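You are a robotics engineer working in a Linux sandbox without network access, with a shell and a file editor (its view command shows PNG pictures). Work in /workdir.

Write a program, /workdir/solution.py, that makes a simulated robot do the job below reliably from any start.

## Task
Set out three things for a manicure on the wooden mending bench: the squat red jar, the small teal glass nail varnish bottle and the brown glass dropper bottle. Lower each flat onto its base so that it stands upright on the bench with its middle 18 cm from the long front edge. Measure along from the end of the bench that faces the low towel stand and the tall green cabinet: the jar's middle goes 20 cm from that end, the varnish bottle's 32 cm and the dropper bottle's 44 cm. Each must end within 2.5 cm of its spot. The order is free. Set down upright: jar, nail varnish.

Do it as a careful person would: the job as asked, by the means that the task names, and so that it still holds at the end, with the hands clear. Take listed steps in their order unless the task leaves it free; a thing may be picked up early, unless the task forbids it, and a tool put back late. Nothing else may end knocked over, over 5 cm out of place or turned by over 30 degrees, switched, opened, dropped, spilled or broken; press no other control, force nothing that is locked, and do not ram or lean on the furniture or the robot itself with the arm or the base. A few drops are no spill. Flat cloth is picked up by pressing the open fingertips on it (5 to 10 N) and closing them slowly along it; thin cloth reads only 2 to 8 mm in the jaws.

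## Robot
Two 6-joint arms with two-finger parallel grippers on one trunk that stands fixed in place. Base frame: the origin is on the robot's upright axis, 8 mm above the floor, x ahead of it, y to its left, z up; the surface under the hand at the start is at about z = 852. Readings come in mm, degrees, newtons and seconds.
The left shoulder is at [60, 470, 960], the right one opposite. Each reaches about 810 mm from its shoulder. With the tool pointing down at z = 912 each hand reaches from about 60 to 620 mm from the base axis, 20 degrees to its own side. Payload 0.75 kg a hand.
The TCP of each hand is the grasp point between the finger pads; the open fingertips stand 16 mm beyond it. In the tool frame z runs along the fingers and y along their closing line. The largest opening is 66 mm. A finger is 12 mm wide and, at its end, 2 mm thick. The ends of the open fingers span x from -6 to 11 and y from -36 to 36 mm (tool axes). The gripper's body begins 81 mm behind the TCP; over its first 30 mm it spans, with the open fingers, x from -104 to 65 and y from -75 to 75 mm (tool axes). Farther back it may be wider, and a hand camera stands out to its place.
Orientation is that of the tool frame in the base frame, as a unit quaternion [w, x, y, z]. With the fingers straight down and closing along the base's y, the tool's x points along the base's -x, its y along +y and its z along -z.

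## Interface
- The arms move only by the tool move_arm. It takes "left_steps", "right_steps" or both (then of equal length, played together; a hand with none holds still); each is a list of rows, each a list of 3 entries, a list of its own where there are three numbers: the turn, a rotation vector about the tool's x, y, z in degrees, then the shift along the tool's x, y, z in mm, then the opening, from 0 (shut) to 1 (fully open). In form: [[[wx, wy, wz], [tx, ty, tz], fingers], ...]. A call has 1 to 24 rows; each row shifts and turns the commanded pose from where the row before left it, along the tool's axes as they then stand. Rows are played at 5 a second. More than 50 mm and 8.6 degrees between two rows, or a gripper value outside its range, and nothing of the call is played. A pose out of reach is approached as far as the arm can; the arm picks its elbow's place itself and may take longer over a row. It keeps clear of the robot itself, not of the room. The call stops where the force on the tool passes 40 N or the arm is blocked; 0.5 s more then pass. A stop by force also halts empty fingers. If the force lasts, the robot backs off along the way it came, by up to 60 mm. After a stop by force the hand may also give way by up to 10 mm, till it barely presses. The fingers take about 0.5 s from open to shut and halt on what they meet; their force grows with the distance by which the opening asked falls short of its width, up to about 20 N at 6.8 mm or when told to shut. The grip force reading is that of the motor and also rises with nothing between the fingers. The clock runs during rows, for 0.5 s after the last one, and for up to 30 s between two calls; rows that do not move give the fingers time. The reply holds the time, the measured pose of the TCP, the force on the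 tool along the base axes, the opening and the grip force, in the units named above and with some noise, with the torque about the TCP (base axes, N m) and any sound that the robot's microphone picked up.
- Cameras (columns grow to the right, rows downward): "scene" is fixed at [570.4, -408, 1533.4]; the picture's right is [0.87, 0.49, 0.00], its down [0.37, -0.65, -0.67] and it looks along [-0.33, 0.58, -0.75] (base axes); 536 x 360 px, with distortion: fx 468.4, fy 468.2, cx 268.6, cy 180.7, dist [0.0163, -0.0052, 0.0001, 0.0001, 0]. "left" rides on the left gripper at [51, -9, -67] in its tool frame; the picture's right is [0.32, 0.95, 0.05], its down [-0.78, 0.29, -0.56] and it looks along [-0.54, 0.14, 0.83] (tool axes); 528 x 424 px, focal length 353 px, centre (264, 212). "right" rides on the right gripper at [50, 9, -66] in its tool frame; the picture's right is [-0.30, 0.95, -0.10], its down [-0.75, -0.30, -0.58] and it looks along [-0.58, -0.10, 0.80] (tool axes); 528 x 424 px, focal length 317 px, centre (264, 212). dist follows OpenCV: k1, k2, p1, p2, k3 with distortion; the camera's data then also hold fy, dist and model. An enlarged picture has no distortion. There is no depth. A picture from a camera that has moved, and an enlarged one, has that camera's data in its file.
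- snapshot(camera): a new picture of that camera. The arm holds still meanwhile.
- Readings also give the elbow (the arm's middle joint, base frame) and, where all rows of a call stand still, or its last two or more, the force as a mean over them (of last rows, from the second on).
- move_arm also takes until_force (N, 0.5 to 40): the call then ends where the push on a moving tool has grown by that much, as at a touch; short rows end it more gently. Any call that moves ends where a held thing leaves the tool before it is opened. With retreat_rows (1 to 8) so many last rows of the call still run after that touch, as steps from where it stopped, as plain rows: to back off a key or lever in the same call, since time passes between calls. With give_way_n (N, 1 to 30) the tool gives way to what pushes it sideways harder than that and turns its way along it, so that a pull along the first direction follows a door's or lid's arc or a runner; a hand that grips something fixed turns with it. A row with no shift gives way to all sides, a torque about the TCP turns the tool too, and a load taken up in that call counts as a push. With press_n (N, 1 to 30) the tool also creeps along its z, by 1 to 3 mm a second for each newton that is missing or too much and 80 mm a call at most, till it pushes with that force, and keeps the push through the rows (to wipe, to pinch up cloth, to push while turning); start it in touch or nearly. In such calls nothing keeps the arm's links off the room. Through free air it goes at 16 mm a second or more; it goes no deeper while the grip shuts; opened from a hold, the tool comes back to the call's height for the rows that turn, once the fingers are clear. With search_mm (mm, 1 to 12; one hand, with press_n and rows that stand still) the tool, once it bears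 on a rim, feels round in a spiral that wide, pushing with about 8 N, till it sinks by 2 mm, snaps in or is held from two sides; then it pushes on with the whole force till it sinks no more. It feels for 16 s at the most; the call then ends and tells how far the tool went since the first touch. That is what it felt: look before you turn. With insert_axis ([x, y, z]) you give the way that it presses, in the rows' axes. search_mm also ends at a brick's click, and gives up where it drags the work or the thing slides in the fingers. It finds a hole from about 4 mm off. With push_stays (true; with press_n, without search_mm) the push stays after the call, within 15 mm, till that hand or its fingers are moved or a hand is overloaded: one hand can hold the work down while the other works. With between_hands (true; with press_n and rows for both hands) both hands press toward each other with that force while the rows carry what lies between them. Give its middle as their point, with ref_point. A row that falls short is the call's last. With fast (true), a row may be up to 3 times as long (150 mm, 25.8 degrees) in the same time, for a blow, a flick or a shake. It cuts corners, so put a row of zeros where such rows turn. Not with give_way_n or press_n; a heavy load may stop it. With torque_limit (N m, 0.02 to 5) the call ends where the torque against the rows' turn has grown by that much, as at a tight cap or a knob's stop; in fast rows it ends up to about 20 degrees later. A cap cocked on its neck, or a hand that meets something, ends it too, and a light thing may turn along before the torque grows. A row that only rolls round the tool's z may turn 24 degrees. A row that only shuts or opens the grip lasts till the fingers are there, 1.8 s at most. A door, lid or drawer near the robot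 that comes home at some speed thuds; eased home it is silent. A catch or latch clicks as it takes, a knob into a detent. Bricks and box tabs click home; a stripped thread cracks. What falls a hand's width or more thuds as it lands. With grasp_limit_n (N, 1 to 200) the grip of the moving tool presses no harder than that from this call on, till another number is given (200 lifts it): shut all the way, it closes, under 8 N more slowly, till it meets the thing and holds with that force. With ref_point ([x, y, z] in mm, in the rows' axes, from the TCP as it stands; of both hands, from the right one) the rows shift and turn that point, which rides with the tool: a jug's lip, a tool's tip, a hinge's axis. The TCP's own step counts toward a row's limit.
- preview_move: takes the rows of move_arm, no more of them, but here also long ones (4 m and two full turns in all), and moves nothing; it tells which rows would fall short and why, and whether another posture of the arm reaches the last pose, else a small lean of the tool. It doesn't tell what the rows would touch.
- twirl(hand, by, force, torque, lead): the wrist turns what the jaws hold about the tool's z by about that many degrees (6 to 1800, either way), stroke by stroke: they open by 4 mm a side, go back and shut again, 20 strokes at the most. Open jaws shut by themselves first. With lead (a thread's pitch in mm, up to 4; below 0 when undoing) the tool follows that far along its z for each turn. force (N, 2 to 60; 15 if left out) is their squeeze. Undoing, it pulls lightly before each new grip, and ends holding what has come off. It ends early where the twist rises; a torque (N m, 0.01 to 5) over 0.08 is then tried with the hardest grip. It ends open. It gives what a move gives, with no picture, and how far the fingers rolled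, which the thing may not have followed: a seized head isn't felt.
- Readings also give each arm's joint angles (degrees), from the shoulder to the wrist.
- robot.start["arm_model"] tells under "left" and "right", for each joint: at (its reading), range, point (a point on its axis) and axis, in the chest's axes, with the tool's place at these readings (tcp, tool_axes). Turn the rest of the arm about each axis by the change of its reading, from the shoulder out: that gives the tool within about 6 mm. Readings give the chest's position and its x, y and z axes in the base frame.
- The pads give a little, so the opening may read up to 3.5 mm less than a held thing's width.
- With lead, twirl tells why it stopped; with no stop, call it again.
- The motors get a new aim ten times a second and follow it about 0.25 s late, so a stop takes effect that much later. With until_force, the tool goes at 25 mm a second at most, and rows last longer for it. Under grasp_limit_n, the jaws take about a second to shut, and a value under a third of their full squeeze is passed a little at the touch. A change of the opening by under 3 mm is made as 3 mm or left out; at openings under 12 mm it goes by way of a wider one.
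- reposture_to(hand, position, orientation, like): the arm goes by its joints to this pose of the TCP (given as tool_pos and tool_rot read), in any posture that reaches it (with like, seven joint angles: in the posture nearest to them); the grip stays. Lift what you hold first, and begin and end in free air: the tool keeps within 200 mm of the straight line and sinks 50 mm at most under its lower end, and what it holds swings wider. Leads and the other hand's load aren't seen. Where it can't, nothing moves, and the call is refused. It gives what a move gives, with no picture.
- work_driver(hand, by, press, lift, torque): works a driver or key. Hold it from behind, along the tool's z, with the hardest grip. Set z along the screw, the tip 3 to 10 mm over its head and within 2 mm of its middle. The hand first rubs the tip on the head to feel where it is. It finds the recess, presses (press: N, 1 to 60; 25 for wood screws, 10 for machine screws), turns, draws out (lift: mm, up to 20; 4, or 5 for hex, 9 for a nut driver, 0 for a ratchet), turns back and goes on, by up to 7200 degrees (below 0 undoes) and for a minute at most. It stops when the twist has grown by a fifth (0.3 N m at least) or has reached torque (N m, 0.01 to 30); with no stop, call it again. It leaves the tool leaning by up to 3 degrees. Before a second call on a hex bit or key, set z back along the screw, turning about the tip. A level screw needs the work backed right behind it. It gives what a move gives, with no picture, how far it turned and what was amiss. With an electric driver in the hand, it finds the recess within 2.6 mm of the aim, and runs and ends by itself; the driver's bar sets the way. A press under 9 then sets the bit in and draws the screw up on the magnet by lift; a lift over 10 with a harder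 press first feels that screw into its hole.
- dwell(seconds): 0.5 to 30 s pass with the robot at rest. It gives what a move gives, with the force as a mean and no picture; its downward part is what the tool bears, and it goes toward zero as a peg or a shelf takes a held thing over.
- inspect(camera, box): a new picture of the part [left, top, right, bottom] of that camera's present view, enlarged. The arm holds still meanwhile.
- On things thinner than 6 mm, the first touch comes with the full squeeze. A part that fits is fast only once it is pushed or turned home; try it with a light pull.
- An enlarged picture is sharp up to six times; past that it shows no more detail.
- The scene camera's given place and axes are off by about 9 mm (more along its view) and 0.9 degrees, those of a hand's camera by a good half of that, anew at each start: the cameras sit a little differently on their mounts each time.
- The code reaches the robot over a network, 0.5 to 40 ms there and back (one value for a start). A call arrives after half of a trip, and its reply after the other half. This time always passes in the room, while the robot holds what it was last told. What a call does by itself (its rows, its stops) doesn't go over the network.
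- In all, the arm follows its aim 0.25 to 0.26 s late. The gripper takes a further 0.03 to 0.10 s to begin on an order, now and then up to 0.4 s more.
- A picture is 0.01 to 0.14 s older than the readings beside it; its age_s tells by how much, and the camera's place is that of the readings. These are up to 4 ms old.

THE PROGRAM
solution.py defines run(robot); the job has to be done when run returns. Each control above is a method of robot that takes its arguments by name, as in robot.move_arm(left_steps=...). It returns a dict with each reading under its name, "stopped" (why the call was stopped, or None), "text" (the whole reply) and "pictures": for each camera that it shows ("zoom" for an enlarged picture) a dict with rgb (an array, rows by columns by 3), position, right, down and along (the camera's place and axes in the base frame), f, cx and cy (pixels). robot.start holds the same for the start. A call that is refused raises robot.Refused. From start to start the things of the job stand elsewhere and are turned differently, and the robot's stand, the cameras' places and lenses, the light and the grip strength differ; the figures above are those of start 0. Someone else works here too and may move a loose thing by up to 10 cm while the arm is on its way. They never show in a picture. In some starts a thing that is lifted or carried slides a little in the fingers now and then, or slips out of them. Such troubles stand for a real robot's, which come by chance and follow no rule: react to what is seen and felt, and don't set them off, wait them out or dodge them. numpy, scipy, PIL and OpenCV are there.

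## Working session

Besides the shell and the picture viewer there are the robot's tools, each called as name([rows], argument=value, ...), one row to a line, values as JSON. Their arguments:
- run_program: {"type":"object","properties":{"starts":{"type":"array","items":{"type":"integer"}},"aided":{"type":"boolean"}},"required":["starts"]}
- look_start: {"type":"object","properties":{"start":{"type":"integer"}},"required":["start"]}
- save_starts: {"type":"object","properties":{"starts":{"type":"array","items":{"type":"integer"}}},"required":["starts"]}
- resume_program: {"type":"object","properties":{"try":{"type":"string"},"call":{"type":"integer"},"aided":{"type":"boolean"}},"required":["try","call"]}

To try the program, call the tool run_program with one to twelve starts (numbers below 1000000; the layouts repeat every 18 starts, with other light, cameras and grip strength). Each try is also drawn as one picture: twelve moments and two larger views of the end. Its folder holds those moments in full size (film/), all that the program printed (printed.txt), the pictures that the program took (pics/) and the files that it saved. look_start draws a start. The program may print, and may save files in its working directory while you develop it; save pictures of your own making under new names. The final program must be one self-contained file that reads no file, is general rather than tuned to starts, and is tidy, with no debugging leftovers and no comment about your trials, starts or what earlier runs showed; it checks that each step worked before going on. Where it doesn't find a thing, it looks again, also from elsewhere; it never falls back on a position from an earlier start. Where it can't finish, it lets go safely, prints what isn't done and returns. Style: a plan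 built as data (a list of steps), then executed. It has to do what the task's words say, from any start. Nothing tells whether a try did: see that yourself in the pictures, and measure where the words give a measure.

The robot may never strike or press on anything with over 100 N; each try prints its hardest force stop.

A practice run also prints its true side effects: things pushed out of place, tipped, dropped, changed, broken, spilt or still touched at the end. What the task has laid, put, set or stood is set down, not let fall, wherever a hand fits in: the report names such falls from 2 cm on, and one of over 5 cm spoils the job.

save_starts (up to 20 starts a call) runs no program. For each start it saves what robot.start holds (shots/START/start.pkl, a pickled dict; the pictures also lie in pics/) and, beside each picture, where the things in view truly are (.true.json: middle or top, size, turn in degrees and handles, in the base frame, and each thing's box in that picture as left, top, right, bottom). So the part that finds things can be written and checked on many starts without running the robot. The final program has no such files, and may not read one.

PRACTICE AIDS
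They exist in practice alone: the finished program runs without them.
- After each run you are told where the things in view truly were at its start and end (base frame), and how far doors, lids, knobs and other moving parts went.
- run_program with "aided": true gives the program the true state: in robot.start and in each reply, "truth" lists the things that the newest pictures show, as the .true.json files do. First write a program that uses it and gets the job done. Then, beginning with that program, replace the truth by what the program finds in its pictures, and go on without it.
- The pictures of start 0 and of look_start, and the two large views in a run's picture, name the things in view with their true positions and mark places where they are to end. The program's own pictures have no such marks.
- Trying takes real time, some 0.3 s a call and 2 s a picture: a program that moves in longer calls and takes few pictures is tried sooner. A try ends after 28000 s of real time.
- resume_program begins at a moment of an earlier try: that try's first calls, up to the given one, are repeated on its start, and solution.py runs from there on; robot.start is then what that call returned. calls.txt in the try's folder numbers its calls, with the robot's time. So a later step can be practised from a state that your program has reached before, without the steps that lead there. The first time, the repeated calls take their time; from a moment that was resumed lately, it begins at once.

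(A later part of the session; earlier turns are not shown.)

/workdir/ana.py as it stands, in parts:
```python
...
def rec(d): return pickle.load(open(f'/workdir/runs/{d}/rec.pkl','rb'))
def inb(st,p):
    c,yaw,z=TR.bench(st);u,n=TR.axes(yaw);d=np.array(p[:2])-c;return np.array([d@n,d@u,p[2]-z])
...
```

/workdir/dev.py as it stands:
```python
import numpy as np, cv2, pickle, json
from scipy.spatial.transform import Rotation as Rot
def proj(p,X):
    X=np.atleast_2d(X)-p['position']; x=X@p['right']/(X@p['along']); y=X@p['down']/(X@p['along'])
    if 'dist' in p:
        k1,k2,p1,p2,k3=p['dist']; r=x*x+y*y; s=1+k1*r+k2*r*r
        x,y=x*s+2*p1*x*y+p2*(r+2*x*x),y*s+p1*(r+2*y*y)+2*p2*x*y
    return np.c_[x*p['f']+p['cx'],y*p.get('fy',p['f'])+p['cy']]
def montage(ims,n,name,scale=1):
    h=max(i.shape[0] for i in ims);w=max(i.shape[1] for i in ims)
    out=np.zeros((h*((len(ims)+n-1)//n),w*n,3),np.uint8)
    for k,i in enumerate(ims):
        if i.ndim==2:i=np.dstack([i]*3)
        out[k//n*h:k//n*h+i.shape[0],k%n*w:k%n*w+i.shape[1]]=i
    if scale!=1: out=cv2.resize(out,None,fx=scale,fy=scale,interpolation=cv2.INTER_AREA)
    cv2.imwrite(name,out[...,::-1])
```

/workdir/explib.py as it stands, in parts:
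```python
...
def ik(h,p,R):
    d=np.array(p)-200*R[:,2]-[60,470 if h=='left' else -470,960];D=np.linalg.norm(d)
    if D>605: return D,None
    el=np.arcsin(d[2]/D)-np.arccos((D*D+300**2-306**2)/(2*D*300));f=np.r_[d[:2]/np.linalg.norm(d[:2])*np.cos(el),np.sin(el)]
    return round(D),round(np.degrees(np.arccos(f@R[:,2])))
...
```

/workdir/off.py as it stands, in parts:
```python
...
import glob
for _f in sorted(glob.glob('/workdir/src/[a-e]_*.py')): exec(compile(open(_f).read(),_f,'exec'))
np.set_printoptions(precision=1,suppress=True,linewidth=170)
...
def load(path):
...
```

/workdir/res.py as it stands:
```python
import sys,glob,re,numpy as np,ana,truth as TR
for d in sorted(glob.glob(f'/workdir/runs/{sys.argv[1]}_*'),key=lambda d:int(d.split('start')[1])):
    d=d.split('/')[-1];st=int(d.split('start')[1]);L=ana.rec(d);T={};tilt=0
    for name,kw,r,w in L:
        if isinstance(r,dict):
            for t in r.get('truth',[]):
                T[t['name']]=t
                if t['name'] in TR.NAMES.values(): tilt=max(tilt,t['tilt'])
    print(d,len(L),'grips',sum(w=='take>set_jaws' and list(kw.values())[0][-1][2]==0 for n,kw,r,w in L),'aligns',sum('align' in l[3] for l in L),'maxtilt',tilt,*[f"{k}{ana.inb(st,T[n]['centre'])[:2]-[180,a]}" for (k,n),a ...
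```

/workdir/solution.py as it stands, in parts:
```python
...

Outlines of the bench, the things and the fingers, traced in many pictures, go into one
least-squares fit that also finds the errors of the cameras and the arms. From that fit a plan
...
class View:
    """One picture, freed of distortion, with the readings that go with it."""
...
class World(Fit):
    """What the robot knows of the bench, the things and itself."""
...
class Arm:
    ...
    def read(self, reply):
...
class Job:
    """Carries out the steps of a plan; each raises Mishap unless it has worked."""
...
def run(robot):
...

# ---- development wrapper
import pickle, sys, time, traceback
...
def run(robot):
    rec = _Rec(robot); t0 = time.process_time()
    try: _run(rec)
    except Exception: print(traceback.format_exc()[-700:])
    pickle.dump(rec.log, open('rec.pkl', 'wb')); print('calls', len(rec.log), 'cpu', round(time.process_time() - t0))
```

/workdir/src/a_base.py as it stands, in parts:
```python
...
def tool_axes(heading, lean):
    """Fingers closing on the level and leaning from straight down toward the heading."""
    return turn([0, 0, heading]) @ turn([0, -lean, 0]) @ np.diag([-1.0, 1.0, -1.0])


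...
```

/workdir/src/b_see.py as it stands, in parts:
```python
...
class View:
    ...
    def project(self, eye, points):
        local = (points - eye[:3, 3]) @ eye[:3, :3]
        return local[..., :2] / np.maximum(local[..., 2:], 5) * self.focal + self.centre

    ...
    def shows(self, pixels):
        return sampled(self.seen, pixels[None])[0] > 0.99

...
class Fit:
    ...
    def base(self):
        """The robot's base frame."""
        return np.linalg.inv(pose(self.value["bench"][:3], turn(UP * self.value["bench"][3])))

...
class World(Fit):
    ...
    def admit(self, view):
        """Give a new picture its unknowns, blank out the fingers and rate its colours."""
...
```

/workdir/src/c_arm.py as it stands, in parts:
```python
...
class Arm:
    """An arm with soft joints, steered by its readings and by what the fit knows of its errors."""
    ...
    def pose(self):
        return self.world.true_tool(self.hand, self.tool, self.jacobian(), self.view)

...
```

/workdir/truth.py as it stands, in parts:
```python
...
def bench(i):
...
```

run_program(starts=[1,2,3,5,6,7,8,9], aided=true)

```text
start 1: the program ran to its end; ended at 189 s after 161 calls; force stops 0; side effects: none; picture: runs/008_start1/film.png
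truly, at the start (base frame, mm): face scrub jar middle [351.0, -90.0, 899.0], turned -176.0 degrees; nail varnish middle [357.0, 248.0, 903.0], turned -60.0 degrees; dropper bottle middle [268.0, -113.0, 914.0], turned 160.0 degrees; battery middle [565.0, -127.0, 874.0], turned -82.0 degrees; bangle middle [559.0, 3.0, 874.0], turned 178.0 degrees; folded glasses middle [593.0, 132.0, 889.0], turned -87.0 degrees; battery middle [563.0, -202.0, 874.0], turned -77.0 degrees; battery middle [605.0, -128.0, 874.0], turned -92.0 degrees; battery middle [603.0, -203.0, 874.0], turned -87.0 degrees; lint roller middle [618.0, 292.0, 894.0], turned -172.0 degrees
truly, at the end (base frame, mm): face scrub jar middle [404.0, -192.0, 899.0], turned -176.0 degrees; nail varnish middle [406.0, -74.0, 903.0], turned -59.0 degrees; dropper bottle middle [410.0, 46.0, 914.0], turned 161.0 degrees; thread spool middle [545.0, 544.0, 893.0], turned 178.0 degrees; sewing tape measure middle [569.0, 419.0, 875.0], turned -122.0 degrees; thread spool middle [546.0, 584.0, 893.0], turned 178.0 degrees; lint roller middle [618.0, 292.0, 894.0], turned -172.0 degrees; empty bobbin middle [605.0, 547.0, 874.0], turned 178.0 degrees; battery middle [563.0, -202.0, 874.0], turned -77.0 degrees; empty bobbin middle [606.0, 582.0, 874.0], turned 178.0 degrees; battery middle [603.0, -203.0, 874.0], turned -87.0 degrees; battery middle [565.0, -127.0, 874.0], turned -82.0 degrees; folded glasses middle [593.0, 132.0, 889.0], turned -87.0 degrees
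truly, parts that move: battery test button slides from 0 (shut) to 3 (open) mm: -0 at the start, -0 to -0 on the way, -0 at the end; top right bench drawer slides from 0 (shut) to 408 (open) mm: 0 at the start, 0 to 0 on the way, 0 at the end; ultrasonic cleaner button slides from 0 (shut) to 3 (open) mm: -0 at the start, -0 to -0 on the way, -0 at the end; battery tester front contact spring slides from 0 (shut) to 4 (open) mm: -0 at the start, -0 to -0 on the way, -0 at the end; second right bench drawer slides from 0 (shut) to 408 (open) mm: 0 at the start, 0 to 0 on the way, 0 at the end; battery charger front contact spring slides from 0 (shut) to 4 (open) mm: -0 at the start, -0 to -0 on the way, -0 at the end
calls 162 cpu 26

start 2: the program ran to its end; ended at 193 s after 166 calls; force stops 0; side effects: none; picture: runs/008_start2/film.png
truly, at the start (base frame, mm): face scrub jar middle [410.0, 60.0, 895.0], turned -165.0 degrees; nail varnish middle [336.0, 298.0, 899.0], turned 125.0 degrees; dropper bottle middle [302.0, -25.0, 909.0], turned -106.0 degrees; folded glasses middle [554.0, 146.0, 884.0], turned -85.0 degrees; battery middle [536.0, -114.0, 870.0], turned -80.0 degrees; bangle middle [525.0, 16.0, 869.0], turned -180.0 degrees; battery middle [537.0, -189.0, 870.0], turned -75.0 degrees; lint roller middle [572.0, 306.0, 889.0], turned -170.0 degrees; battery middle [576.0, -114.0, 870.0], turned -90.0 degrees; battery middle [577.0, -189.0, 870.0], turned -85.0 degrees
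truly, at the end (base frame, mm): face scrub jar middle [376.0, -189.0, 895.0], turned -165.0 degrees; nail varnish middle [376.0, -69.0, 899.0], turned 125.0 degrees; dropper bottle middle [376.0, 56.0, 909.0], turned -106.0 degrees; sewing tape measure middle [519.0, 431.0, 871.0], turned -120.0 degrees; thread spool middle [490.0, 556.0, 888.0], turned -180.0 degrees; lint roller middle [572.0, 306.0, 889.0], turned -170.0 degrees; empty bobbin middle [550.0, 561.0, 869.0], turned -180.0 degrees; battery middle [537.0, -189.0, 870.0], turned -75.0 degrees; battery middle [577.0, -189.0, 870.0], turned -85.0 degrees; folded glasses middle [554.0, 146.0, 884.0], turned -85.0 degrees; battery middle [536.0, -114.0, 870.0], turned -80.0 degrees
truly, parts that move: battery test button slides from 0 (shut) to 3 (open) mm: -0 at the start, -0 to -0 on the way, -0 at the end; ultrasonic cleaner button slides from 0 (shut) to 3 (open) mm: -0 at the start, -0 to -0 on the way, -0 at the end; battery tester front contact spring slides from 0 (shut) to 4 (open) mm: -0 at the start, -0 to -0 on the way, -0 at the end; top right bench drawer slides from 0 (shut) to 408 (open) mm: 0 at the start, 0 to 0 on the way, 0 at the end; second right bench drawer slides from 0 (shut) to 408 (open) mm: 0 at the start, 0 to 0 on the way, 0 at the end; label print button slides from 0 (shut) to 3 (open) mm: -0 at the start, -0 to -0 on the way, -0 at the end; battery charger front contact spring slides from 0 (shut) to 4 (open) mm: -0 at the start, -0 to -0 on the way, -0 at the end
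calls 167 cpu 23

start 3: the program ran to its end; ended at 298 s after 257 calls; force stops 0; side effects: none; picture: runs/008_start3/film.png
truly, at the start (base frame, mm): face scrub jar middle [394.0, 137.0, 885.0], turned 13.0 degrees; nail varnish middle [387.0, 221.0, 888.0], turned -2.0 degrees; dropper bottle middle [399.0, 54.0, 899.0], turned -7.0 degrees; battery middle [569.0, -43.0, 860.0], turned -78.0 degrees; battery middle [571.0, -118.0, 860.0], turned -73.0 degrees; battery middle [609.0, -42.0, 860.0], turned -88.0 degrees; battery middle [611.0, -117.0, 860.0], turned -83.0 degrees; folded glasses middle [581.0, 218.0, 874.0], turned -83.0 degrees; bangle middle [617.0, 61.0, 859.0], turned 140.0 degrees; lint roller middle [596.0, 378.0, 879.0], turned -168.0 degrees
truly, at the end (base frame, mm): face scrub jar middle [415.0, -113.0, 885.0], turned 8.0 degrees; nail varnish middle [409.0, 8.0, 888.0], turned -1.0 degrees; dropper bottle middle [408.0, 125.0, 899.0], turned -7.0 degrees; lint roller middle [596.0, 378.0, 879.0], turned -168.0 degrees; sewing tape measure middle [540.0, 502.0, 861.0], turned -118.0 degrees; folded glasses middle [581.0, 218.0, 874.0], turned -83.0 degrees
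truly, parts that move: ultrasonic cleaner button slides from 0 (shut) to 3 (open) mm: -0 at the start, -0 to -0 on the way, -0 at the end; battery test button slides from 0 (shut) to 3 (open) mm: -0 at the start, -0 to -0 on the way, -0 at the end; battery tester front contact spring slides from 0 (shut) to 4 (open) mm: -0 at the start, -0 to -0 on the way, -0 at the end; top right bench drawer slides from 0 (shut) to 408 (open) mm: 0 at the start, 0 to 0 on the way, 0 at the end; second right bench drawer slides from 0 (shut) to 408 (open) mm: 0 at the start, 0 to 0 on the way, 0 at the end; battery charger front contact spring slides from 0 (shut) to 4 (open) mm: -0 at the start, -0 to -0 on the way, -0 at the end; label print button slides from 0 (shut) to 3 (open) mm: -0 at the start, -0 to -0 on the way, -0 at the end
take, jar: the dropper bottle is not where it was
calls 258 cpu 38

start 5: the program ran to its end; ended at 297 s after 243 calls; force stops 0; side effects: none; picture: runs/008_start5/film.png
truly, at the start (base frame, mm): face scrub jar middle [479.0, 40.0, 885.0], turned -58.0 degrees; mending bench top [579.0, 698.0, 853.0], turned -83.0 degrees; nail varnish middle [538.0, 242.0, 891.0], turned -138.0 degrees; dropper bottle middle [466.0, -237.0, 899.0], turned 180.0 degrees
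truly, at the end (base frame, mm): face scrub jar middle [569.0, -259.0, 885.0], turned -53.0 degrees; mending bench top [579.0, 698.0, 853.0], turned -83.0 degrees; nail varnish middle [555.0, -140.0, 891.0], turned -136.0 degrees; dropper bottle middle [538.0, -20.0, 899.0], turned 178.0 degrees; thread spool middle [602.0, 489.0, 878.0], turned -173.0 degrees; thread spool middle [598.0, 529.0, 878.0], turned -173.0 degrees; sewing tape measure middle [644.0, 369.0, 861.0], turned -113.0 degrees; empty bobbin middle [661.0, 501.0, 859.0], turned -173.0 degrees; empty bobbin middle [658.0, 536.0, 859.0], turned -173.0 degrees
truly, parts that move: ultrasonic cleaner button slides from 0 (shut) to 3 (open) mm: -0 at the start, -0 to -0 on the way, -0 at the end; battery test button slides from 0 (shut) to 3 (open) mm: -0 at the start, -0 to -0 on the way, -0 at the end; battery charger front contact spring slides from 0 (shut) to 4 (open) mm: -0 at the start, -0 to -0 on the way, -0 at the end; label print button slides from 0 (shut) to 3 (open) mm: -0 at the start, -0 to -0 on the way, -0 at the end; label text dial turns from 0 (shut) to 180 (open) degrees: 0 at the start, 0 to 0 on the way, 0 at the end
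take, jar: the jar is not where it was
calls 244 cpu 35

start 6: the program ran to its end; ended at 232 s after 204 calls; force stops 0; side effects: none; picture: runs/008_start6/film.png
truly, at the start (base frame, mm): face scrub jar middle [479.0, 33.0, 892.0], turned 136.0 degrees; mending bench top [618.0, 693.0, 861.0], turned -95.0 degrees; nail varnish middle [384.0, 153.0, 895.0], turned -89.0 degrees; dropper bottle middle [406.0, -166.0, 907.0], turned 167.0 degrees; thread spool middle [604.0, 524.0, 886.0], turned 175.0 degrees; size tab middle [643.0, 631.0, 862.0], turned -105.0 degrees; coat button middle [648.0, 691.0, 863.0], turned 175.0 degrees; coat button middle [698.0, 687.0, 863.0], turned 175.0 degrees; battery middle [576.0, -261.0, 868.0], turned -80.0 degrees; empty bobbin middle [663.0, 519.0, 867.0], turned 175.0 degrees; battery middle [583.0, -187.0, 868.0], turned -85.0 degrees; cocktail napkin middle [689.0, 845.0, 862.0], its own corners [[612.0, 949.0, 862.0], [586.0, 774.0, 862.0], [761.0, 746.0, 862.0], [788.0, 921.0, 862.0]], 100% lying open; battery middle [616.0, -265.0, 868.0], turned -90.0 degrees; battery middle [623.0, -190.0, 868.0], turned -95.0 degrees; bangle middle [606.0, -88.0, 867.0], turned -143.0 degrees
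truly, at the end (base frame, mm): face scrub jar middle [420.0, -241.0, 892.0], turned 132.0 degrees; nail varnish middle [429.0, -123.0, 895.0], turned -91.0 degrees; dropper bottle middle [437.0, -2.0, 907.0], turned 167.0 degrees; sewing tape measure middle [617.0, 358.0, 869.0], turned -125.0 degrees; battery middle [576.0, -261.0, 868.0], turned -80.0 degrees; battery middle [616.0, -265.0, 868.0], turned -90.0 degrees; lint roller middle [659.0, 228.0, 887.0], turned -175.0 degrees; battery middle [583.0, -187.0, 868.0], turned -85.0 degrees; battery test button middle [691.0, -357.0, 885.0], slid to -0.0 (shut 0.0, open 3.0); battery middle [623.0, -190.0, 868.0], turned -95.0 degrees
truly, parts that move: battery test button slides from 0 (shut) to 3 (open) mm: -0 at the start, -0 to -0 on the way, -0 at the end; ultrasonic cleaner button slides from 0 (shut) to 3 (open) mm: -0 at the start, -0 to -0 on the way, -0 at the end; second right bench drawer slides from 0 (shut) to 408 (open) mm: 0 at the start, 0 to 0 on the way, 0 at the end
calls 205 cpu 27

start 7: the program ran to its end; ended at 196 s after 171 calls; force stops 0; side effects: none; picture: runs/008_start7/film.png
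truly, at the start (base frame, mm): face scrub jar middle [290.0, 134.0, 891.0], turned -158.0 degrees; nail varnish middle [454.0, 83.0, 900.0], turned 119.0 degrees; dropper bottle middle [294.0, -89.0, 907.0], turned -7.0 degrees; folded glasses middle [582.0, 138.0, 882.0], turned -84.0 degrees; bangle middle [554.0, 8.0, 867.0], turned -179.0 degrees; battery middle [565.0, -122.0, 868.0], turned -79.0 degrees; lint roller middle [600.0, 298.0, 887.0], turned -169.0 degrees; battery middle [566.0, -197.0, 868.0], turned -74.0 degrees; battery middle [605.0, -121.0, 868.0], turned -89.0 degrees; battery middle [606.0, -196.0, 868.0], turned -84.0 degrees
truly, at the end (base frame, mm): face scrub jar middle [407.0, -183.0, 891.0], turned -157.0 degrees; nail varnish middle [405.0, -67.0, 900.0], turned 119.0 degrees; dropper bottle middle [404.0, 51.0, 907.0], turned -7.0 degrees; thread spool middle [517.0, 548.0, 886.0], turned -179.0 degrees; sewing tape measure middle [546.0, 424.0, 869.0], turned -119.0 degrees; thread spool middle [517.0, 588.0, 886.0], turned -179.0 degrees; lint roller middle [600.0, 298.0, 887.0], turned -169.0 degrees; empty bobbin middle [577.0, 553.0, 867.0], turned -179.0 degrees; battery middle [566.0, -197.0, 868.0], turned -74.0 degrees; battery middle [606.0, -196.0, 868.0], turned -84.0 degrees; folded glasses middle [582.0, 138.0, 882.0], turned -84.0 degrees
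truly, parts that move: battery test button slides from 0 (shut) to 3 (open) mm: -0 at the start, -0 to -0 on the way, -0 at the end; ultrasonic cleaner button slides from 0 (shut) to 3 (open) mm: -0 at the start, -0 to -0 on the way, -0 at the end; top right bench drawer slides from 0 (shut) to 408 (open) mm: 0 at the start, 0 to 0 on the way, 0 at the end; battery charger front contact spring slides from 0 (shut) to 4 (open) mm: -0 at the start, -0 to -0 on the way, -0 at the end; battery charger middle contact spring slides from 0 (shut) to 4 (open) mm: -0 at the start, -0 to -0 on the way, -0 at the end; battery tester front contact spring slides from 0 (shut) to 4 (open) mm: -0 at the start, -0 to -0 on the way, -0 at the end; second right bench drawer slides from 0 (shut) to 408 (open) mm: 0 at the start, 0 to 0 on the way, 0 at the end
calls 172 cpu 24

start 8: the program ran to its end; ended at 243 s after 202 calls; force stops 0; side effects: none; picture: runs/008_start8/film.png
truly, at the start (base frame, mm): face scrub jar middle [362.0, 14.0, 883.0], turned 13.0 degrees; nail varnish middle [463.0, 174.0, 892.0], turned 50.0 degrees; dropper bottle middle [278.0, -160.0, 899.0], turned 107.0 degrees; battery middle [562.0, -129.0, 860.0], turned -74.0 degrees; battery middle [560.0, -54.0, 860.0], turned -79.0 degrees; battery middle [602.0, -128.0, 860.0], turned -84.0 degrees; bangle middle [547.0, 75.0, 859.0], turned -179.0 degrees; battery middle [600.0, -53.0, 860.0], turned -89.0 degrees; folded glasses middle [574.0, 206.0, 874.0], turned -84.0 degrees; battery test button middle [686.0, -211.0, 876.0], slid to -0.0 (shut 0.0, open 3.0); lint roller middle [590.0, 367.0, 879.0], turned -169.0 degrees
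truly, at the end (base frame, mm): face scrub jar middle [404.0, -126.0, 883.0], turned 15.0 degrees; nail varnish middle [399.0, -11.0, 892.0], turned 48.0 degrees; dropper bottle middle [396.0, 113.0, 899.0], turned 107.0 degrees; lint roller middle [590.0, 367.0, 879.0], turned -169.0 degrees; sewing tape measure middle [534.0, 491.0, 861.0], turned -119.0 degrees; thread spool middle [504.0, 614.0, 878.0], turned -179.0 degrees; folded glasses middle [574.0, 206.0, 874.0], turned -84.0 degrees; empty bobbin middle [564.0, 621.0, 859.0], turned -179.0 degrees
truly, parts that move: battery test button slides from 0 (shut) to 3 (open) mm: -0 at the start, -0 to -0 on the way, -0 at the end; ultrasonic cleaner button slides from 0 (shut) to 3 (open) mm: -0 at the start, -0 to -0 on the way, -0 at the end; top right bench drawer slides from 0 (shut) to 408 (open) mm: 0 at the start, 0 to 0 on the way, 0 at the end; battery tester front contact spring slides from 0 (shut) to 4 (open) mm: -0 at the start, -0 to -0 on the way, -0 at the end; battery charger front contact spring slides from 0 (shut) to 4 (open) mm: -0 at the start, -0 to -0 on the way, -0 at the end; label print button slides from 0 (shut) to 3 (open) mm: -0 at the start, -0 to -0 on the way, -0 at the end; label printer switch turns from -10 (shut) to 10 (open) degrees: -10 at the start, -10 to -10 on the way, -10 at the end; battery charger middle contact spring slides from 0 (shut) to 4 (open) mm: -0 at the start, -0 to -0 on the way, -0 at the end
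take, jar: the jar is not where it was
calls 203 cpu 37

start 9: the program ran to its end; ended at 298 s after 257 calls; force stops 0; side effects: none; picture: runs/008_start9/film.png
truly, at the start (base frame, mm): face scrub jar middle [489.0, 62.0, 892.0], turned 68.0 degrees; mending bench top [499.0, 837.0, 860.0], turned -87.0 degrees; nail varnish middle [437.0, 212.0, 894.0], turned 167.0 degrees; dropper bottle middle [358.0, -191.0, 906.0], turned 126.0 degrees; thread spool middle [509.0, 667.0, 885.0], turned -177.0 degrees; thread spool middle [511.0, 627.0, 885.0], turned -177.0 degrees; size tab middle [532.0, 778.0, 861.0], turned -97.0 degrees; coat button middle [529.0, 838.0, 862.0], turned -177.0 degrees; empty bobbin middle [569.0, 670.0, 866.0], turned -177.0 degrees; empty bobbin middle [571.0, 636.0, 866.0], turned -177.0 degrees; coat button middle [579.0, 841.0, 862.0], turned -177.0 degrees; sewing tape measure middle [546.0, 504.0, 868.0], turned -117.0 degrees; battery middle [590.0, -40.0, 867.0], turned -77.0 degrees; battery middle [595.0, -114.0, 867.0], turned -72.0 degrees; sewing machine run switch middle [709.0, 757.0, 985.0], turned to -10.0 degrees (shut -10.0, open 10.0); sewing machine power switch middle [685.0, 732.0, 898.0], turned to -10.0 degrees (shut -10.0, open 10.0)
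truly, at the end (base frame, mm): face scrub jar middle [437.0, -118.0, 892.0], turned 68.0 degrees; nail varnish middle [431.0, 1.0, 894.0], turned 167.0 degrees; dropper bottle middle [421.0, 120.0, 906.0], turned 125.0 degrees; lint roller middle [606.0, 382.0, 886.0], turned -167.0 degrees; sewing tape measure middle [546.0, 504.0, 868.0], turned -117.0 degrees; thread spool middle [511.0, 627.0, 885.0], turned -177.0 degrees; thread spool middle [509.0, 667.0, 885.0], turned -177.0 degrees; folded glasses middle [595.0, 221.0, 881.0], turned -82.0 degrees; empty bobbin middle [571.0, 636.0, 866.0], turned -177.0 degrees; empty bobbin middle [569.0, 670.0, 866.0], turned -177.0 degrees
truly, parts that move: sewing machine run switch turns from -10 (shut) to 10 (open) degrees: -10 at the start, -10 to -10 on the way, -10 at the end; sewing machine power switch turns from -10 (shut) to 10 (open) degrees: -10 at the start, -10 to -10 on the way, -10 at the end; ultrasonic cleaner button slides from 0 (shut) to 3 (open) mm: -0 at the start, -0 to -0 on the way, -0 at the end; top right bench drawer slides from 0 (shut) to 408 (open) mm: 0 at the start, 0 to 0 on the way, 0 at the end; battery test button slides from 0 (shut) to 3 (open) mm: -0 at the start, -0 to -0 on the way, -0 at the end; second right bench drawer slides from 0 (shut) to 408 (open) mm: 0 at the start, 0 to 0 on the way, 0 at the end; battery tester front contact spring slides from 0 (shut) to 4 (open) mm: -0 at the start, -0 to -0 on the way, -0 at the end; battery charger front contact spring slides from 0 (shut) to 4 (open) mm: -0 at the start, -0 to -0 on the way, -0 at the end
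take, jar: the right hand does not get to its aim
calls 258 cpu 31
```

```bash
cd /workdir; python res.py 008; for s in 3 9; do python ana.py 008_start$s > out.txt; n=$(grep -n back_off out.txt | head -1 | cut -d: -f1); sed -n "$((n-11)),$((n))p" out.txt; done
cat > moves.py <<'E'
import sys,glob,numpy as np,ana,truth as TR
# changes of things while not in a hand, and width changes while held
for d in sorted(glob.glob(f'/workdir/runs/{sys.argv[1]}_*'),key=lambda d:int(d.split('start')[1])):
    d=d.split('/')[-1];st=int(d.split('start')[1]);L=ana.rec(d);T={};s='';held=False;last=''
    for i,(name,kw,r,w) in enumerate(L):
        if not isinstance(r,dict): continue
        if name=='move_arm':
            h='left' if 'left_steps' in kw else 'right';g=kw[h+'_steps'][-1][2];last=f"{w}@{ana.inb(st,r[h+'_tool_pos']).round()}"
            if g==0 and not held: held=True;z0=r[h+'_tool_pos'][2];ws=[]
            if g==0: ws.append(r[h+'_gripper_width']);z1=r[h+'_tool_pos'][2]
            if g>0 and held: held=False;T={};s+=f" [w{ws[0]}..{min(ws)} dz{z1-z0:.0f}]"
            if r['stopped']: s+=f" STOP{i}"
        for t in r.get('truth',[]):
            if t['name'] in TR.NAMES.values():
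                p=ana.inb(st,t['centre'])[:2]
                if t['name'] in T and not held and np.linalg.norm(p-T[t['name']])>3: s+=f" {i}:{t['name'][:4]} {T[t['name']].round()}->{p.round()} {last}"
                T[t['name']]=p
    print(st,s)
E
python moves.py 008
```

```text
008_start1 162 grips 3 aligns 0 maxtilt 2 jar[0.9 0.1] varnish[-0.7 -1.9] dropper[-0.3 -1.9]
008_start2 167 grips 3 aligns 4 maxtilt 2 jar[-0.9 -3.2] varnish[ 0.2 -3.3] dropper[1.4 1.7]
008_start3 258 grips 5 aligns 5 maxtilt 1 jar[4.1 4.7] varnish[1.8 5.8] dropper[4.3 2.8]
008_start5 244 grips 4 aligns 2 maxtilt 2 jar[2.8 0.1] varnish[ 2.2 -0.1] dropper[-1.2  1.1]
008_start6 205 grips 4 aligns 2 maxtilt 5 jar[2.5 2.1] varnish[1.3 0.4] dropper[-1.   1.7]
008_start7 172 grips 3 aligns 2 maxtilt 3 jar[ 1.2 10.9] varnish[0.6 6.9] dropper[1.  4.9]
008_start8 203 grips 3 aligns 3 maxtilt 5 jar[2.2 1.8] varnish[-0.  -3.1] dropper[-0.   0.9]
008_start9 258 grips 4 aligns 13 maxtilt 3 jar[2.4 0.5] varnish[ 3.3 -0.3] dropper[ 0.3 -1. ]
25 snap left face[171. 455.  -0.]t0 nail[166. 539.  -0.]t0 drop[173. 372.  -0.]t0
26 take>move>glide l [165.1 461.9  97.2] q [44.  15.1 91.9  2.3 61.4  2.3] fz 7.4 w 66.0 
27 snap left face[171. 455.  -0.]t0 nail[166. 539.  -0.]t0 drop[173. 372.  -0.]t0
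28 take>move>glide l [169.2 459.2  73.4] q [43.8 17.3 93.4  2.6 57.4  2.3] fz 7.7 w 66.0 
29 snap left face[171. 455.  -0.]t0 nail[166. 539.  -0.]t0 drop[173. 372.  -0.]t0
30 take>move>glide l [173.2 455.7  49.4] q [43.8 19.9 94.4  2.6 53.7  2.3] fz 6.5 w 66.0 
31 snap left face[171. 455.  -0.]t0 nail[166. 539.  -0.]t0 drop[173. 372.  -0.]t0
32 take>set_jaws l [173.3 455.6  48.1] q [43.8 20.  94.6  2.6 53.4  2.3] fz 9.9 w 51.2 
33 take>move>glide l [173.3 455.3  69.4] q [44.  18.7 92.2  2.1 57.4  2.8] fz -10.6 w 51.2 
34 snap scene face[172. 455.  20.]t0 nail[166. 539.  -0.]t0 drop[173. 372.  -0.]t0
35 snap right face[172. 454.  22.]t0 drop[173. 372.  -0.]t0
36 back_off>lower>move>glide l [173.3 455.7  54.2] q [43.8 19.6 93.9  2.5 54.6  2.4] fz 5.7 w 51.2 
112 snap right face[245. 377.  -0.]t0 nail[202. 530.  -0.]t0 drop[180. 439.  -0.]t0
113 take>align>move>glide r [232.4 355.2  84.7] q [ 48.2  43.9  50.7  10.2  52.7 -17.7] fz -3.4 w 66.0 
114 take>move>glide r [238.6 366.2  64. ] q [ 48.7  48.4  46.1   9.4  52.9 -17. ] fz -1.6 w 66.0 
115 snap right face[245. 377.  -0.]t0 nail[202. 530.  -0.]t0 drop[180. 439.  -0.]t0
116 take>move>glide r [243.4 377.5  44.2] q [ 49.   52.9  41.4   9.6  53.1 -17.1] fz 0.2 w 66.0 
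117 snap right face[245. 377.  -0.]t0 nail[202. 530.  -0.]t0 drop[180. 439.  -0.]t0
118 take>align>move>glide r [243.7 379.4  45.8] q [ 49.   53.   41.1   9.9  52.9 -17.2] fz -0.3 w 66.0 
119 take>align>move>glide r [244.6 377.8  41.5] q [ 48.9  53.1  41.7  10.   52.4 -17.9] fz 5.1 w 66.0 
120 take>align>move>glide r [245.6 376.6  41.2] q [ 48.9  53.3  41.3   9.4  52.8 -17.8] fz -3.2 w 66.0 
121 take>align>move>glide r [245.4 380.5  54.7] q [ 49.   52.8  40.2   9.6  53.3 -16.5] fz -5.3 w 66.0 
122 take>align>move>glide r [243.4 376.9  39.7] q [ 49.1  52.6  42.9   8.9  51.6 -17.3] fz 6.2 w 66.0 
123 back_off>set_jaws r [243.4 376.9  39.4] q [ 49.1  52.6  42.9   8.9  51.6 -17.3] fz 5.7 w 66.0 
1  [w49.0..49.0 dz-1] [w13.3..13.3 dz-3] [w30.4..30.4 dz4]
2  [w49.4..49.4 dz-1] [w30.3..30.3 dz0] [w14.5..14.2 dz2]
3  [w51.2..51.2 dz0] [w51.2..51.0 dz1] [w30.4..30.4 dz-0] [w51.2..51.2 dz0] [w13.8..13.8 dz-1]
5  26:face [127. 507.]->[ 65. 469.] take>move>glide@[106. 464. 115.] 27:face [ 65. 469.]->[ 52. 461.] take>move>glide@[106. 464. 115.] 28:face [ 52. 461.]->[ 44. 455.] back_off>set_jaws@[106. 465. 114.] [w29.8..28.8 dz-0] [w50.9..50.9 dz-1] [w14.1..13.8 dz-1] [w13.8..13.4 dz5]
6  [w47.6..47.6 dz-2] [w30.4..30.4 dz2] [w14.0..12.6 dz11] [w14.8..14.8 dz-1]
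7  [w13.6..13.6 dz1] [w30.4..30.4 dz-1] [w47.5..47.5 dz-0]
8  25:face [144. 343.]->[174. 349.] take>move>glide@[135. 332. 121.] 26:face [174. 349.]->[177. 350.] take>move>glide@[135. 332. 121.] 27:face [177. 350.]->[236. 363.] back_off>set_jaws@[136. 332. 120.] [w48.0..48.0 dz-0] [w12.7..11.5 dz13] [w30.4..30.4 dz2]
9  [w30.4..30.4 dz-0] [w30.4..30.4 dz-0] [w50.8..50.8 dz1] [w14.5..14.3 dz-0]
```

```bash
cd /workdir && cat > replay.py <<'E'
"""replay a recorded try through its own solution.py (or the present sources); the calls must come in the same order"""
import sys,types,cv2,numpy as np,ana,glob,truth as TR
from dev import montage
class End(BaseException): pass
class Fake:
    class Refused(Exception): pass
    def __init__(s,d,stop=10**9): s.L=ana.rec(d);s.i=0;s.start=s.un(s.L[0][2]);s.stop=stop
    def un(s,r):
        r=dict(r)
        if r.get('pictures'): r['pictures']={c:{**p,'rgb':cv2.imdecode(p['rgb'],1)} for c,p in r['pictures'].items()}
        return r
    def __getattr__(s,name):
        def call(**kw):
            s.i+=1
            if s.i>=min(len(s.L),s.stop) or s.L[s.i][0]!=name: raise End(s.i)
            return s.un(s.L[s.i][2])
        return call
def module(d=None):
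    src=open(f'/workdir/runs/{d}/solution.py').read().split('# ---- development')[0] if d else ''.join(open(f).read() for f in sorted(glob.glob('/workdir/src/[a-e]_*.py')))
    m=types.ModuleType('sol');sys.modules['sol']=m;exec(src,m.__dict__);return m
def go(d,m,stop=10**9):
    rob=Fake(d,stop);J=[];V=[];i0=m.Job.__init__;v0=m.View.__init__;m.rob=rob
    def init(s,r): i0(s,r);J.append(s)
    def vinit(s,*a): v0(s,*a);s.i=rob.i;V.append(s)
    m.Job.__init__=init;m.View.__init__=vinit
    try: m.run(rob)
    except End as e: print('ended at',e)
    return J[0],V
def draw(v,outs):
    im=np.clip(v.rgb*(0.6+.4*v.seen[...,None]),0,255).astype(np.uint8).copy()
    for o in outs:
        if o.view is v:
            for u in o.pixels: cv2.circle(im,(int(round(u[0])),int(round(u[1]))),1,{'j':(0,255,0),'n':(255,0,255),'d':(0,255,255),'b':(0,0,255)}[getattr(o.body,'name','b')[0]],-1)
    cv2.putText(im,str(v.i),(5,25),0,.8,(255,255,0),2);return im
E
python - <<'E'
from replay import *
d='008_start7';m=module(d);J,V=go(d,m,19);W=J.world
c,yaw,z=TR.bench(7);print(W.value['bench']-[*c,z,yaw])
for o in W.outlines:
    if o.body=='bench': print(o.view.i,o.points[[0,-1],:2].ravel(),len(o.points),W.value.get(('play',o.view)))
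ims=[draw(v,W.outlines) for v in V]
d='008_start3';m=module(d);f=m.World.trace_thing;O=[]
def tt(s,v,t,fr,r):
    g=f(s,v,t,fr,r)
    if v.i in(34,35): print(v.i,t.name,g and (g.shift,g.score));O.extend([g.outline] if g else [])
    return g
m.World.trace_thing=tt;J,V=go(d,m,37)
montage(ims+[draw(v,O+J.world.outlines) for v in V[-4:]],4,'pics/a.png',.85)
E
python ana.py 008_start8 | grep -E "w 1[0-9]\." | cut -c1-60,85-; python ana.py 008_start6 | grep -E "w 1[0-9]\." | cut -c1-60,85- | head -16
```

```text
ended at 19
[-1.7  6.1 -6.  -0.1]
4 [ -0. 440.  -0. 548.] 19 [ 0.6  0.1  0.2  0.1  0.  -0.1]
10 [  0. 242.   0. 368.] 22 [-0.1  0.2 -0.2 -0.  -0.2 -0.1]
14 [  0.  74.   0. 230.] 27 [-0.   0.1 -0.1  0.1  0.  -0. ]
17 [ -0.   8.  -0. 896.] 142 None
12 [  8.   0. 476.   0.] 79 [ 0.  -0.2  0.1 -0.1  0.   0.1]
14 [ 50.   0. 368.  -0.] 54 [-0.   0.1 -0.1  0.1  0.  -0. ]
34 nail varnish None
34 dropper bottle (array([ 0.3, -0.4,  0. ]), np.float64(0.8103561990317845))
35 nail varnish None
35 dropper bottle None
take, jar: the dropper bottle is not where it was
ended at 37
110 take>set_jaws l [250.2 501.   64.3] q [ 33.6  18.1  96.9.1 w 12.7 
111 take>move>glide l [250.8 500.8  86. ] q [ 33.6  16.7  94 -8.7 w 11.5 
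114 carry>glide l [236.  465.7  84.1] q [38.5 18.6 91.9  6.1.5 
115 carry>glide l [222.5 429.8  83.4] q [42.9 21.3 87.8  4.2.5 
116 carry>glide l [210.1 393.9  84.2] q [47.2 24.5 82.5  1.7.5 
117 carry>glide l [194.4 358.5  84.1] q [51.4 28.  76.8 -0.5.5 
118 carry>glide l [182.7 323.2  84.9] q [55.  32.6 68.6 -2.6.5 
119 set_down>lower>move>glide l [186.9 321.3  77.1] q [54.7 ] fz 14.0 w 11.5 
120 set_down>lower l [187.2 320.7  77.1] q [54.7 33.2 69.6 - 11.5 
121 set_down>lower l [187.4 320.3  77.1] q [54.7 33.1 69.8 - 11.5 
122 set_down>lower l [187.7 319.8  77.1] q [54.7 33.1 69.8 - 11.5 
123 set_down>lower l [187.5 320.2  77. ] q [54.7 33.1 69.8 - 11.5 
123 take>set_jaws l [113.1 596.7  55.9] q [44.3 15.7 97.6 -114.0 
124 take>move>glide l [114.2 595.9  77.5] q [44.3 14.5 95.1  w 12.6 
127 carry>glide l [108.5 561.5  75.6] q [48.4 18.  90.  -2.1.6 
128 carry>glide l [103.7 529.4  76.3] q [51.7 21.6 84.4 -2.8.6 
129 carry>glide l [ 97.8 494.6  77.2] q [55.2 25.8 77.5 -3.7.6 
130 carry>glide l [ 91.4 461.6  75.3] q [58.3 30.4 70.2 -4.2.6 
131 carry>glide l [ 86.7 426.2  75.9] q [60.9 36.  60.5 -4.4.6 
132 set_down>lower>move>glide l [ 87.7 424.7  66.9] q [61.1 ] fz 16.8 w 12.6 
133 set_down>lower l [ 88.  424.2  67. ] q [61.1 36.5 61.5 - 12.6 
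134 set_down>lower l [ 88.8 423.1  67. ] q [61.1 36.4 61.7 - 12.6 
135 set_down>lower l [ 89.4 422.4  67.3] q [61.1 36.3 62.  - 12.6 
136 set_down>lower l [ 88.6 423.1  67.1] q [61.1 36.2 62.  - 12.8 
162 take>set_jaws r [ 83.1 423.8  56.2] q [58.3 30.2 74.6  04.8 
163 take>move>glide r [ 84.  424.1  76.3] q [58.2 29.6 71.8 w 14.8 
166 carry>glide r [106.6 399.2  76.4] q [54.5 27.3 75.6  1.68 
167 carry>glide r [130.5 374.1  77.1] q [50.4 25.6 78.2  2.9.8 
```

View /workdir/pics/a.png

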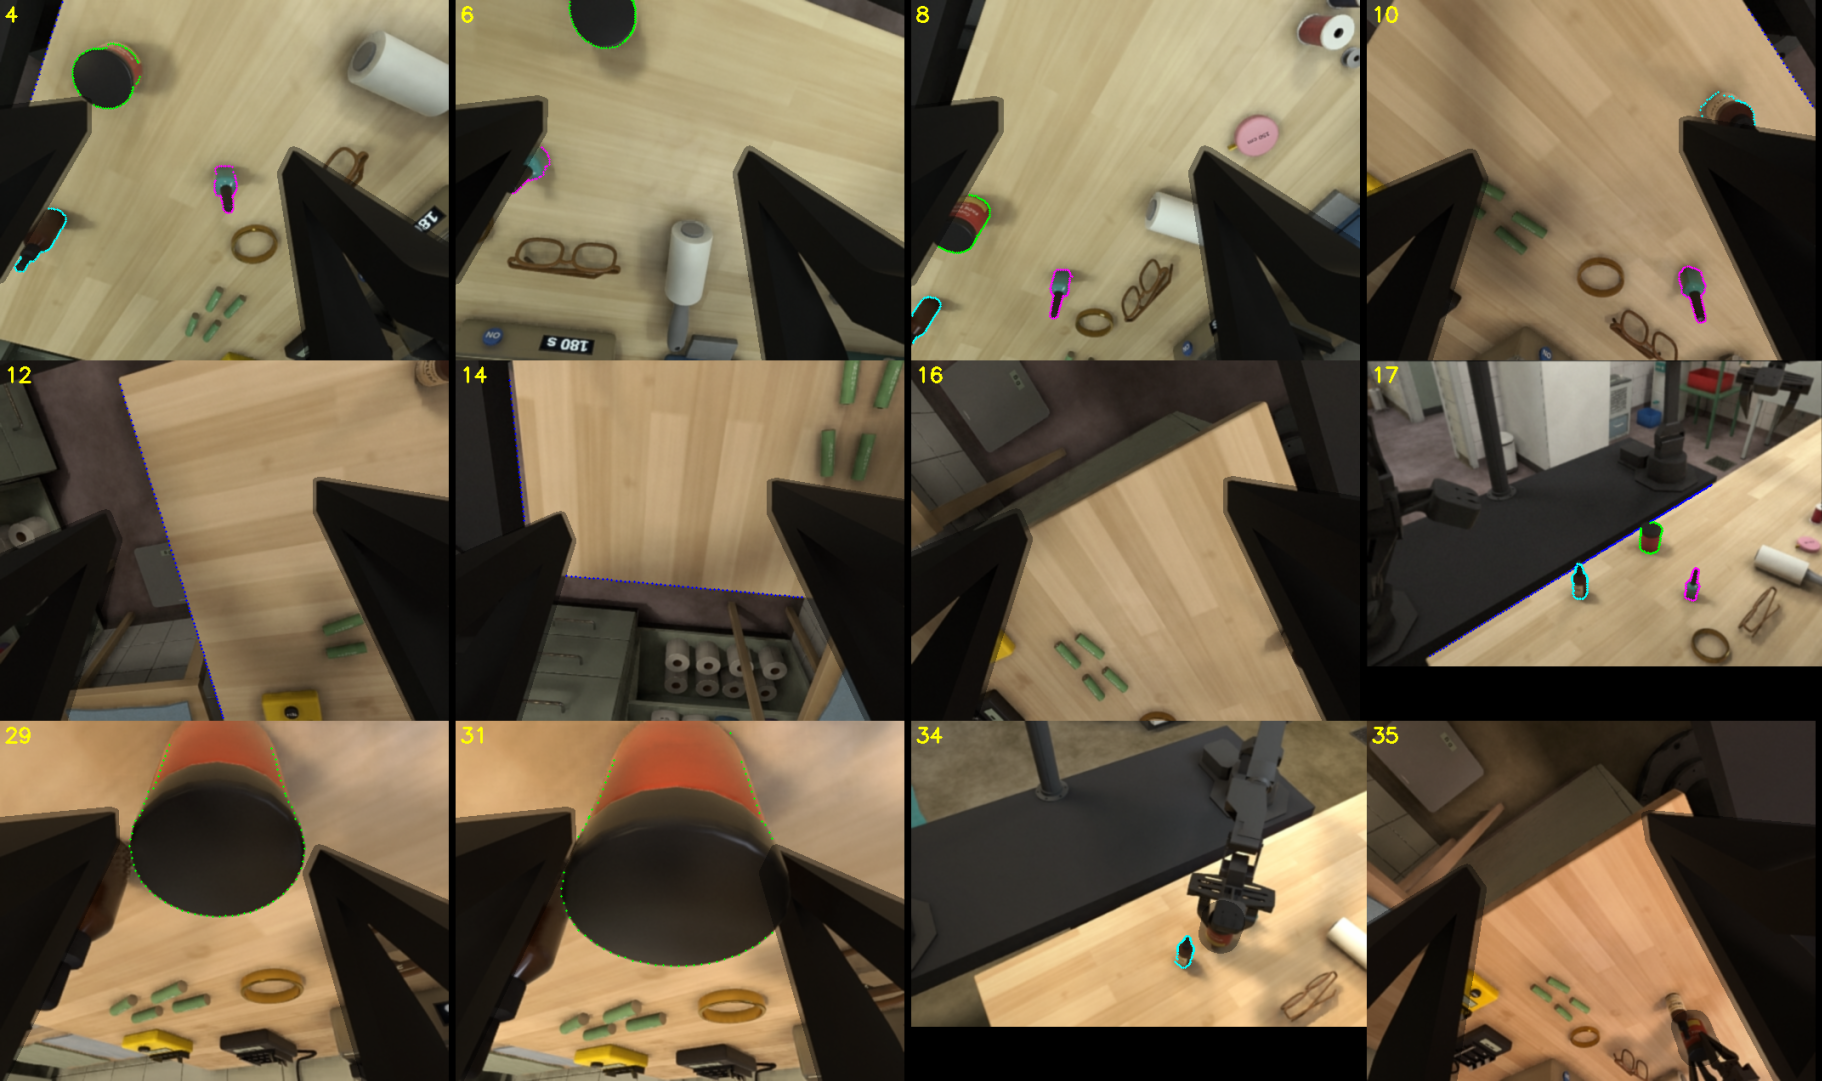

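```bash
cd /workdir && cat > vp.py <<'E'
from off import *
from explib import ik
S=[pickle.load(open(f'shots/{i}/start.pkl','rb')) for i in range(18)]
def setup(h):
    out=[]
    for i,s in enumerate(S):
        W=World();a=Arm(types.SimpleNamespace(start=s),W,h);v=View(h,s['pictures'][h],a);c,yaw,z=TR.bench(i);W.value['bench'][:]=[*c,z,yaw];W.admit(v);out.append((v,W.base()))
    return out
area=np.mgrid[40:301:26,110:720:30,30:31].reshape(3,-1).T.astype(float);goals=np.array([[180,a,z] for a in(200,320,440) for z in (0,70)],float)
F=np.arange(0,900,15.)[:,None]*[0,1,0];E=np.arange(0,480,15.)[:,None]*[1,0,0]
def ev(VS,p,hd,ln):
    T=pose(p,tool_axes(hd,ln));R=[]
    for v,B in VS:
        eye=B@T@v.eye;sh=lambda P:v.shows(v.project(eye,P))
        R.append([sh(area).mean()*100,sh(goals).mean()*100,sh(F).sum()*15*(eye[0,3]>-30),sh(E).sum()*15*(eye[1,3]>-30)])
    return np.array(R)
if __name__=='__main__':
  for h,sg in(('left',1),('right',-1)):
    VS=setup(h);res=[]
    for x,y,z,hd,ln in itertools.product((260,320,380,440),(150,220,290,360,430),(1150,1190),range(-120,121,15),(0,-10,-20,-30)):
        p=(x,y*sg,z);D,b=ik(h,p,tool_axes(hd,ln));bear=np.degrees(np.arctan2(y*sg-470*sg,x-60))
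        if b is None or D>575 or b>120 or abs(hd-bear)>130: continue
        R=ev(VS,p,hd,ln);res.append((p,hd,ln,R.mean(0),np.percentile(R,10,axis=0)))
    for name,f in(('area',lambda r:r[3][0]+min(r[4][2],300)/10),('rest',lambda r:(abs(r[0][1])>=430)*(r[3][0]+r[3][1]/3+min(r[4][2],300)/20)),('rest360',lambda r:(abs(r[0][1])>=360)*(r[3][0]+r[3][1]/3+min(r[4][2],300)/20)),('both',lambda r:r[3][0]+r[3][1]/3+min(r[4][2],250)/5+min(r[4][3],250)/5),('end',lambda r:r[3][0]+r[3][1]/3+min(r[4][3],300)/3),('fwd',lambda r:(abs(r[1])<=15)*(r[3][0]+r[3][1]/3+min(r[3][2],300)/10))):
        for r in sorted(res,key=f)[::-1][:3]: print(h,name,*r)
E
python vp.py
```

```text
left area (380, 430, 1190) -90 0 [ 98.1 100.  625.8 420. ] [ 96.6 100.  505.5 252. ]
left area (440, 430, 1190) -105 0 [ 97.6 100.  690.  425.8] [ 95.8 100.  600.  336. ]
left area (380, 360, 1190) -90 0 [ 97.3 100.  555.8 477.5] [ 93.5 100.  445.5 480. ]
left rest (380, 430, 1190) -90 0 [ 98.1 100.  625.8 420. ] [ 96.6 100.  505.5 252. ]
left rest (440, 430, 1190) -105 0 [ 97.6 100.  690.  425.8] [ 95.8 100.  600.  336. ]
left rest (320, 430, 1190) -90 0 [ 97.  100.  778.3 401.7] [ 93.8 100.  681.  213. ]
left rest360 (380, 430, 1190) -90 0 [ 98.1 100.  625.8 420. ] [ 96.6 100.  505.5 252. ]
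left rest360 (440, 430, 1190) -105 0 [ 97.6 100.  690.  425.8] [ 95.8 100.  600.  336. ]
left rest360 (380, 360, 1190) -90 0 [ 97.3 100.  555.8 477.5] [ 93.5 100.  445.5 480. ]
left both (380, 430, 1190) -90 0 [ 98.1 100.  625.8 420. ] [ 96.6 100.  505.5 252. ]
left both (440, 430, 1190) -105 0 [ 97.6 100.  690.  425.8] [ 95.8 100.  600.  336. ]
left both (380, 360, 1190) -90 0 [ 97.3 100.  555.8 477.5] [ 93.5 100.  445.5 480. ]
left end (440, 430, 1190) -105 0 [ 97.6 100.  690.  425.8] [ 95.8 100.  600.  336. ]
left end (380, 360, 1190) -90 0 [ 97.3 100.  555.8 477.5] [ 93.5 100.  445.5 480. ]
left end (320, 360, 1190) -90 0 [ 96.6 100.  712.5 474.2] [ 93.9 100.  615.  480. ]
left fwd (260, 150, 1150) -15 -10 [ 53.9  37.  354.2   0. ] [50.5 33.3  0.   0. ]
left fwd (260, 150, 1190) 15 0 [ 52.4  41.7 265.8   0. ] [41.1 28.3  0.   0. ]
left fwd (260, 150, 1190) 0 0 [ 56.9  39.8 209.2   0. ] [46.7 11.7  0.   0. ]
right area (380, -290, 1190) 90 0 [ 96.1  99.1 602.5 100.8] [ 90.7 100.  493.5   0. ]
right area (320, -290, 1190) 90 0 [ 95.4  99.1 722.5 106.7] [ 85.1 100.  682.5   0. ]
right area (380, -360, 1190) 90 0 [ 95.4 100.  595.8  76.7] [ 91.6 100.  408.    0. ]
right rest (440, -430, 1190) 105 0 [ 92.5  99.1 686.7  32.5] [ 83. 100. 501.   0.]
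right rest (380, -430, 1190) 90 0 [ 92.4  98.1 605.8  35. ] [ 83.1  95.  382.5   0. ]
right rest (320, -430, 1190) 90 0 [ 91.6  97.2 745.   30.8] [ 80.7  95.  570.    0. ]
right rest360 (380, -360, 1190) 90 0 [ 95.4 100.  595.8  76.7] [ 91.6 100.  408.    0. ]
right rest360 (320, -360, 1190) 90 0 [ 94.3  98.1 753.3  75. ] [ 88.5 100.  645.    0. ]
right rest360 (380, -360, 1190) 105 0 [ 94.2  97.2 786.7  61.7] [ 87.8 100.  666.    0. ]
right both (380, -290, 1190) 90 0 [ 96.1  99.1 602.5 100.8] [ 90.7 100.  493.5   0. ]
right both (380, -360, 1190) 90 0 [ 95.4 100.  595.8  76.7] [ 91.6 100.  408.    0. ]
right both (320, -290, 1190) 90 0 [ 95.4  99.1 722.5 106.7] [ 85.1 100.  682.5   0. ]
right end (320, -290, 1150) 60 -10 [ 63.2  96.3 160.8 315. ] [ 45.8  83.3  96.  255. ]
right end (260, -290, 1190) 60 0 [ 84.5  98.1 151.7 330.8] [ 73.6 100.    0.  180. ]
right end (260, -150, 1190) 0 0 [ 48.3  68.5  92.5 398.3] [ 39.8  50.    0.  315. ]
right fwd (260, -150, 1150) 15 -10 [ 47.3  68.5 339.2 205.8] [ 41.2  56.7   0.  132. ]
right fwd (260, -150, 1150) 0 -10 [ 42.6  51.9 286.7 332.5] [ 36.7  33.3   0.  204. ]
right fwd (260, -150, 1190) 15 0 [ 53.3  70.4 102.5 250. ] [ 46.8  50.    0.  175.5]
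```

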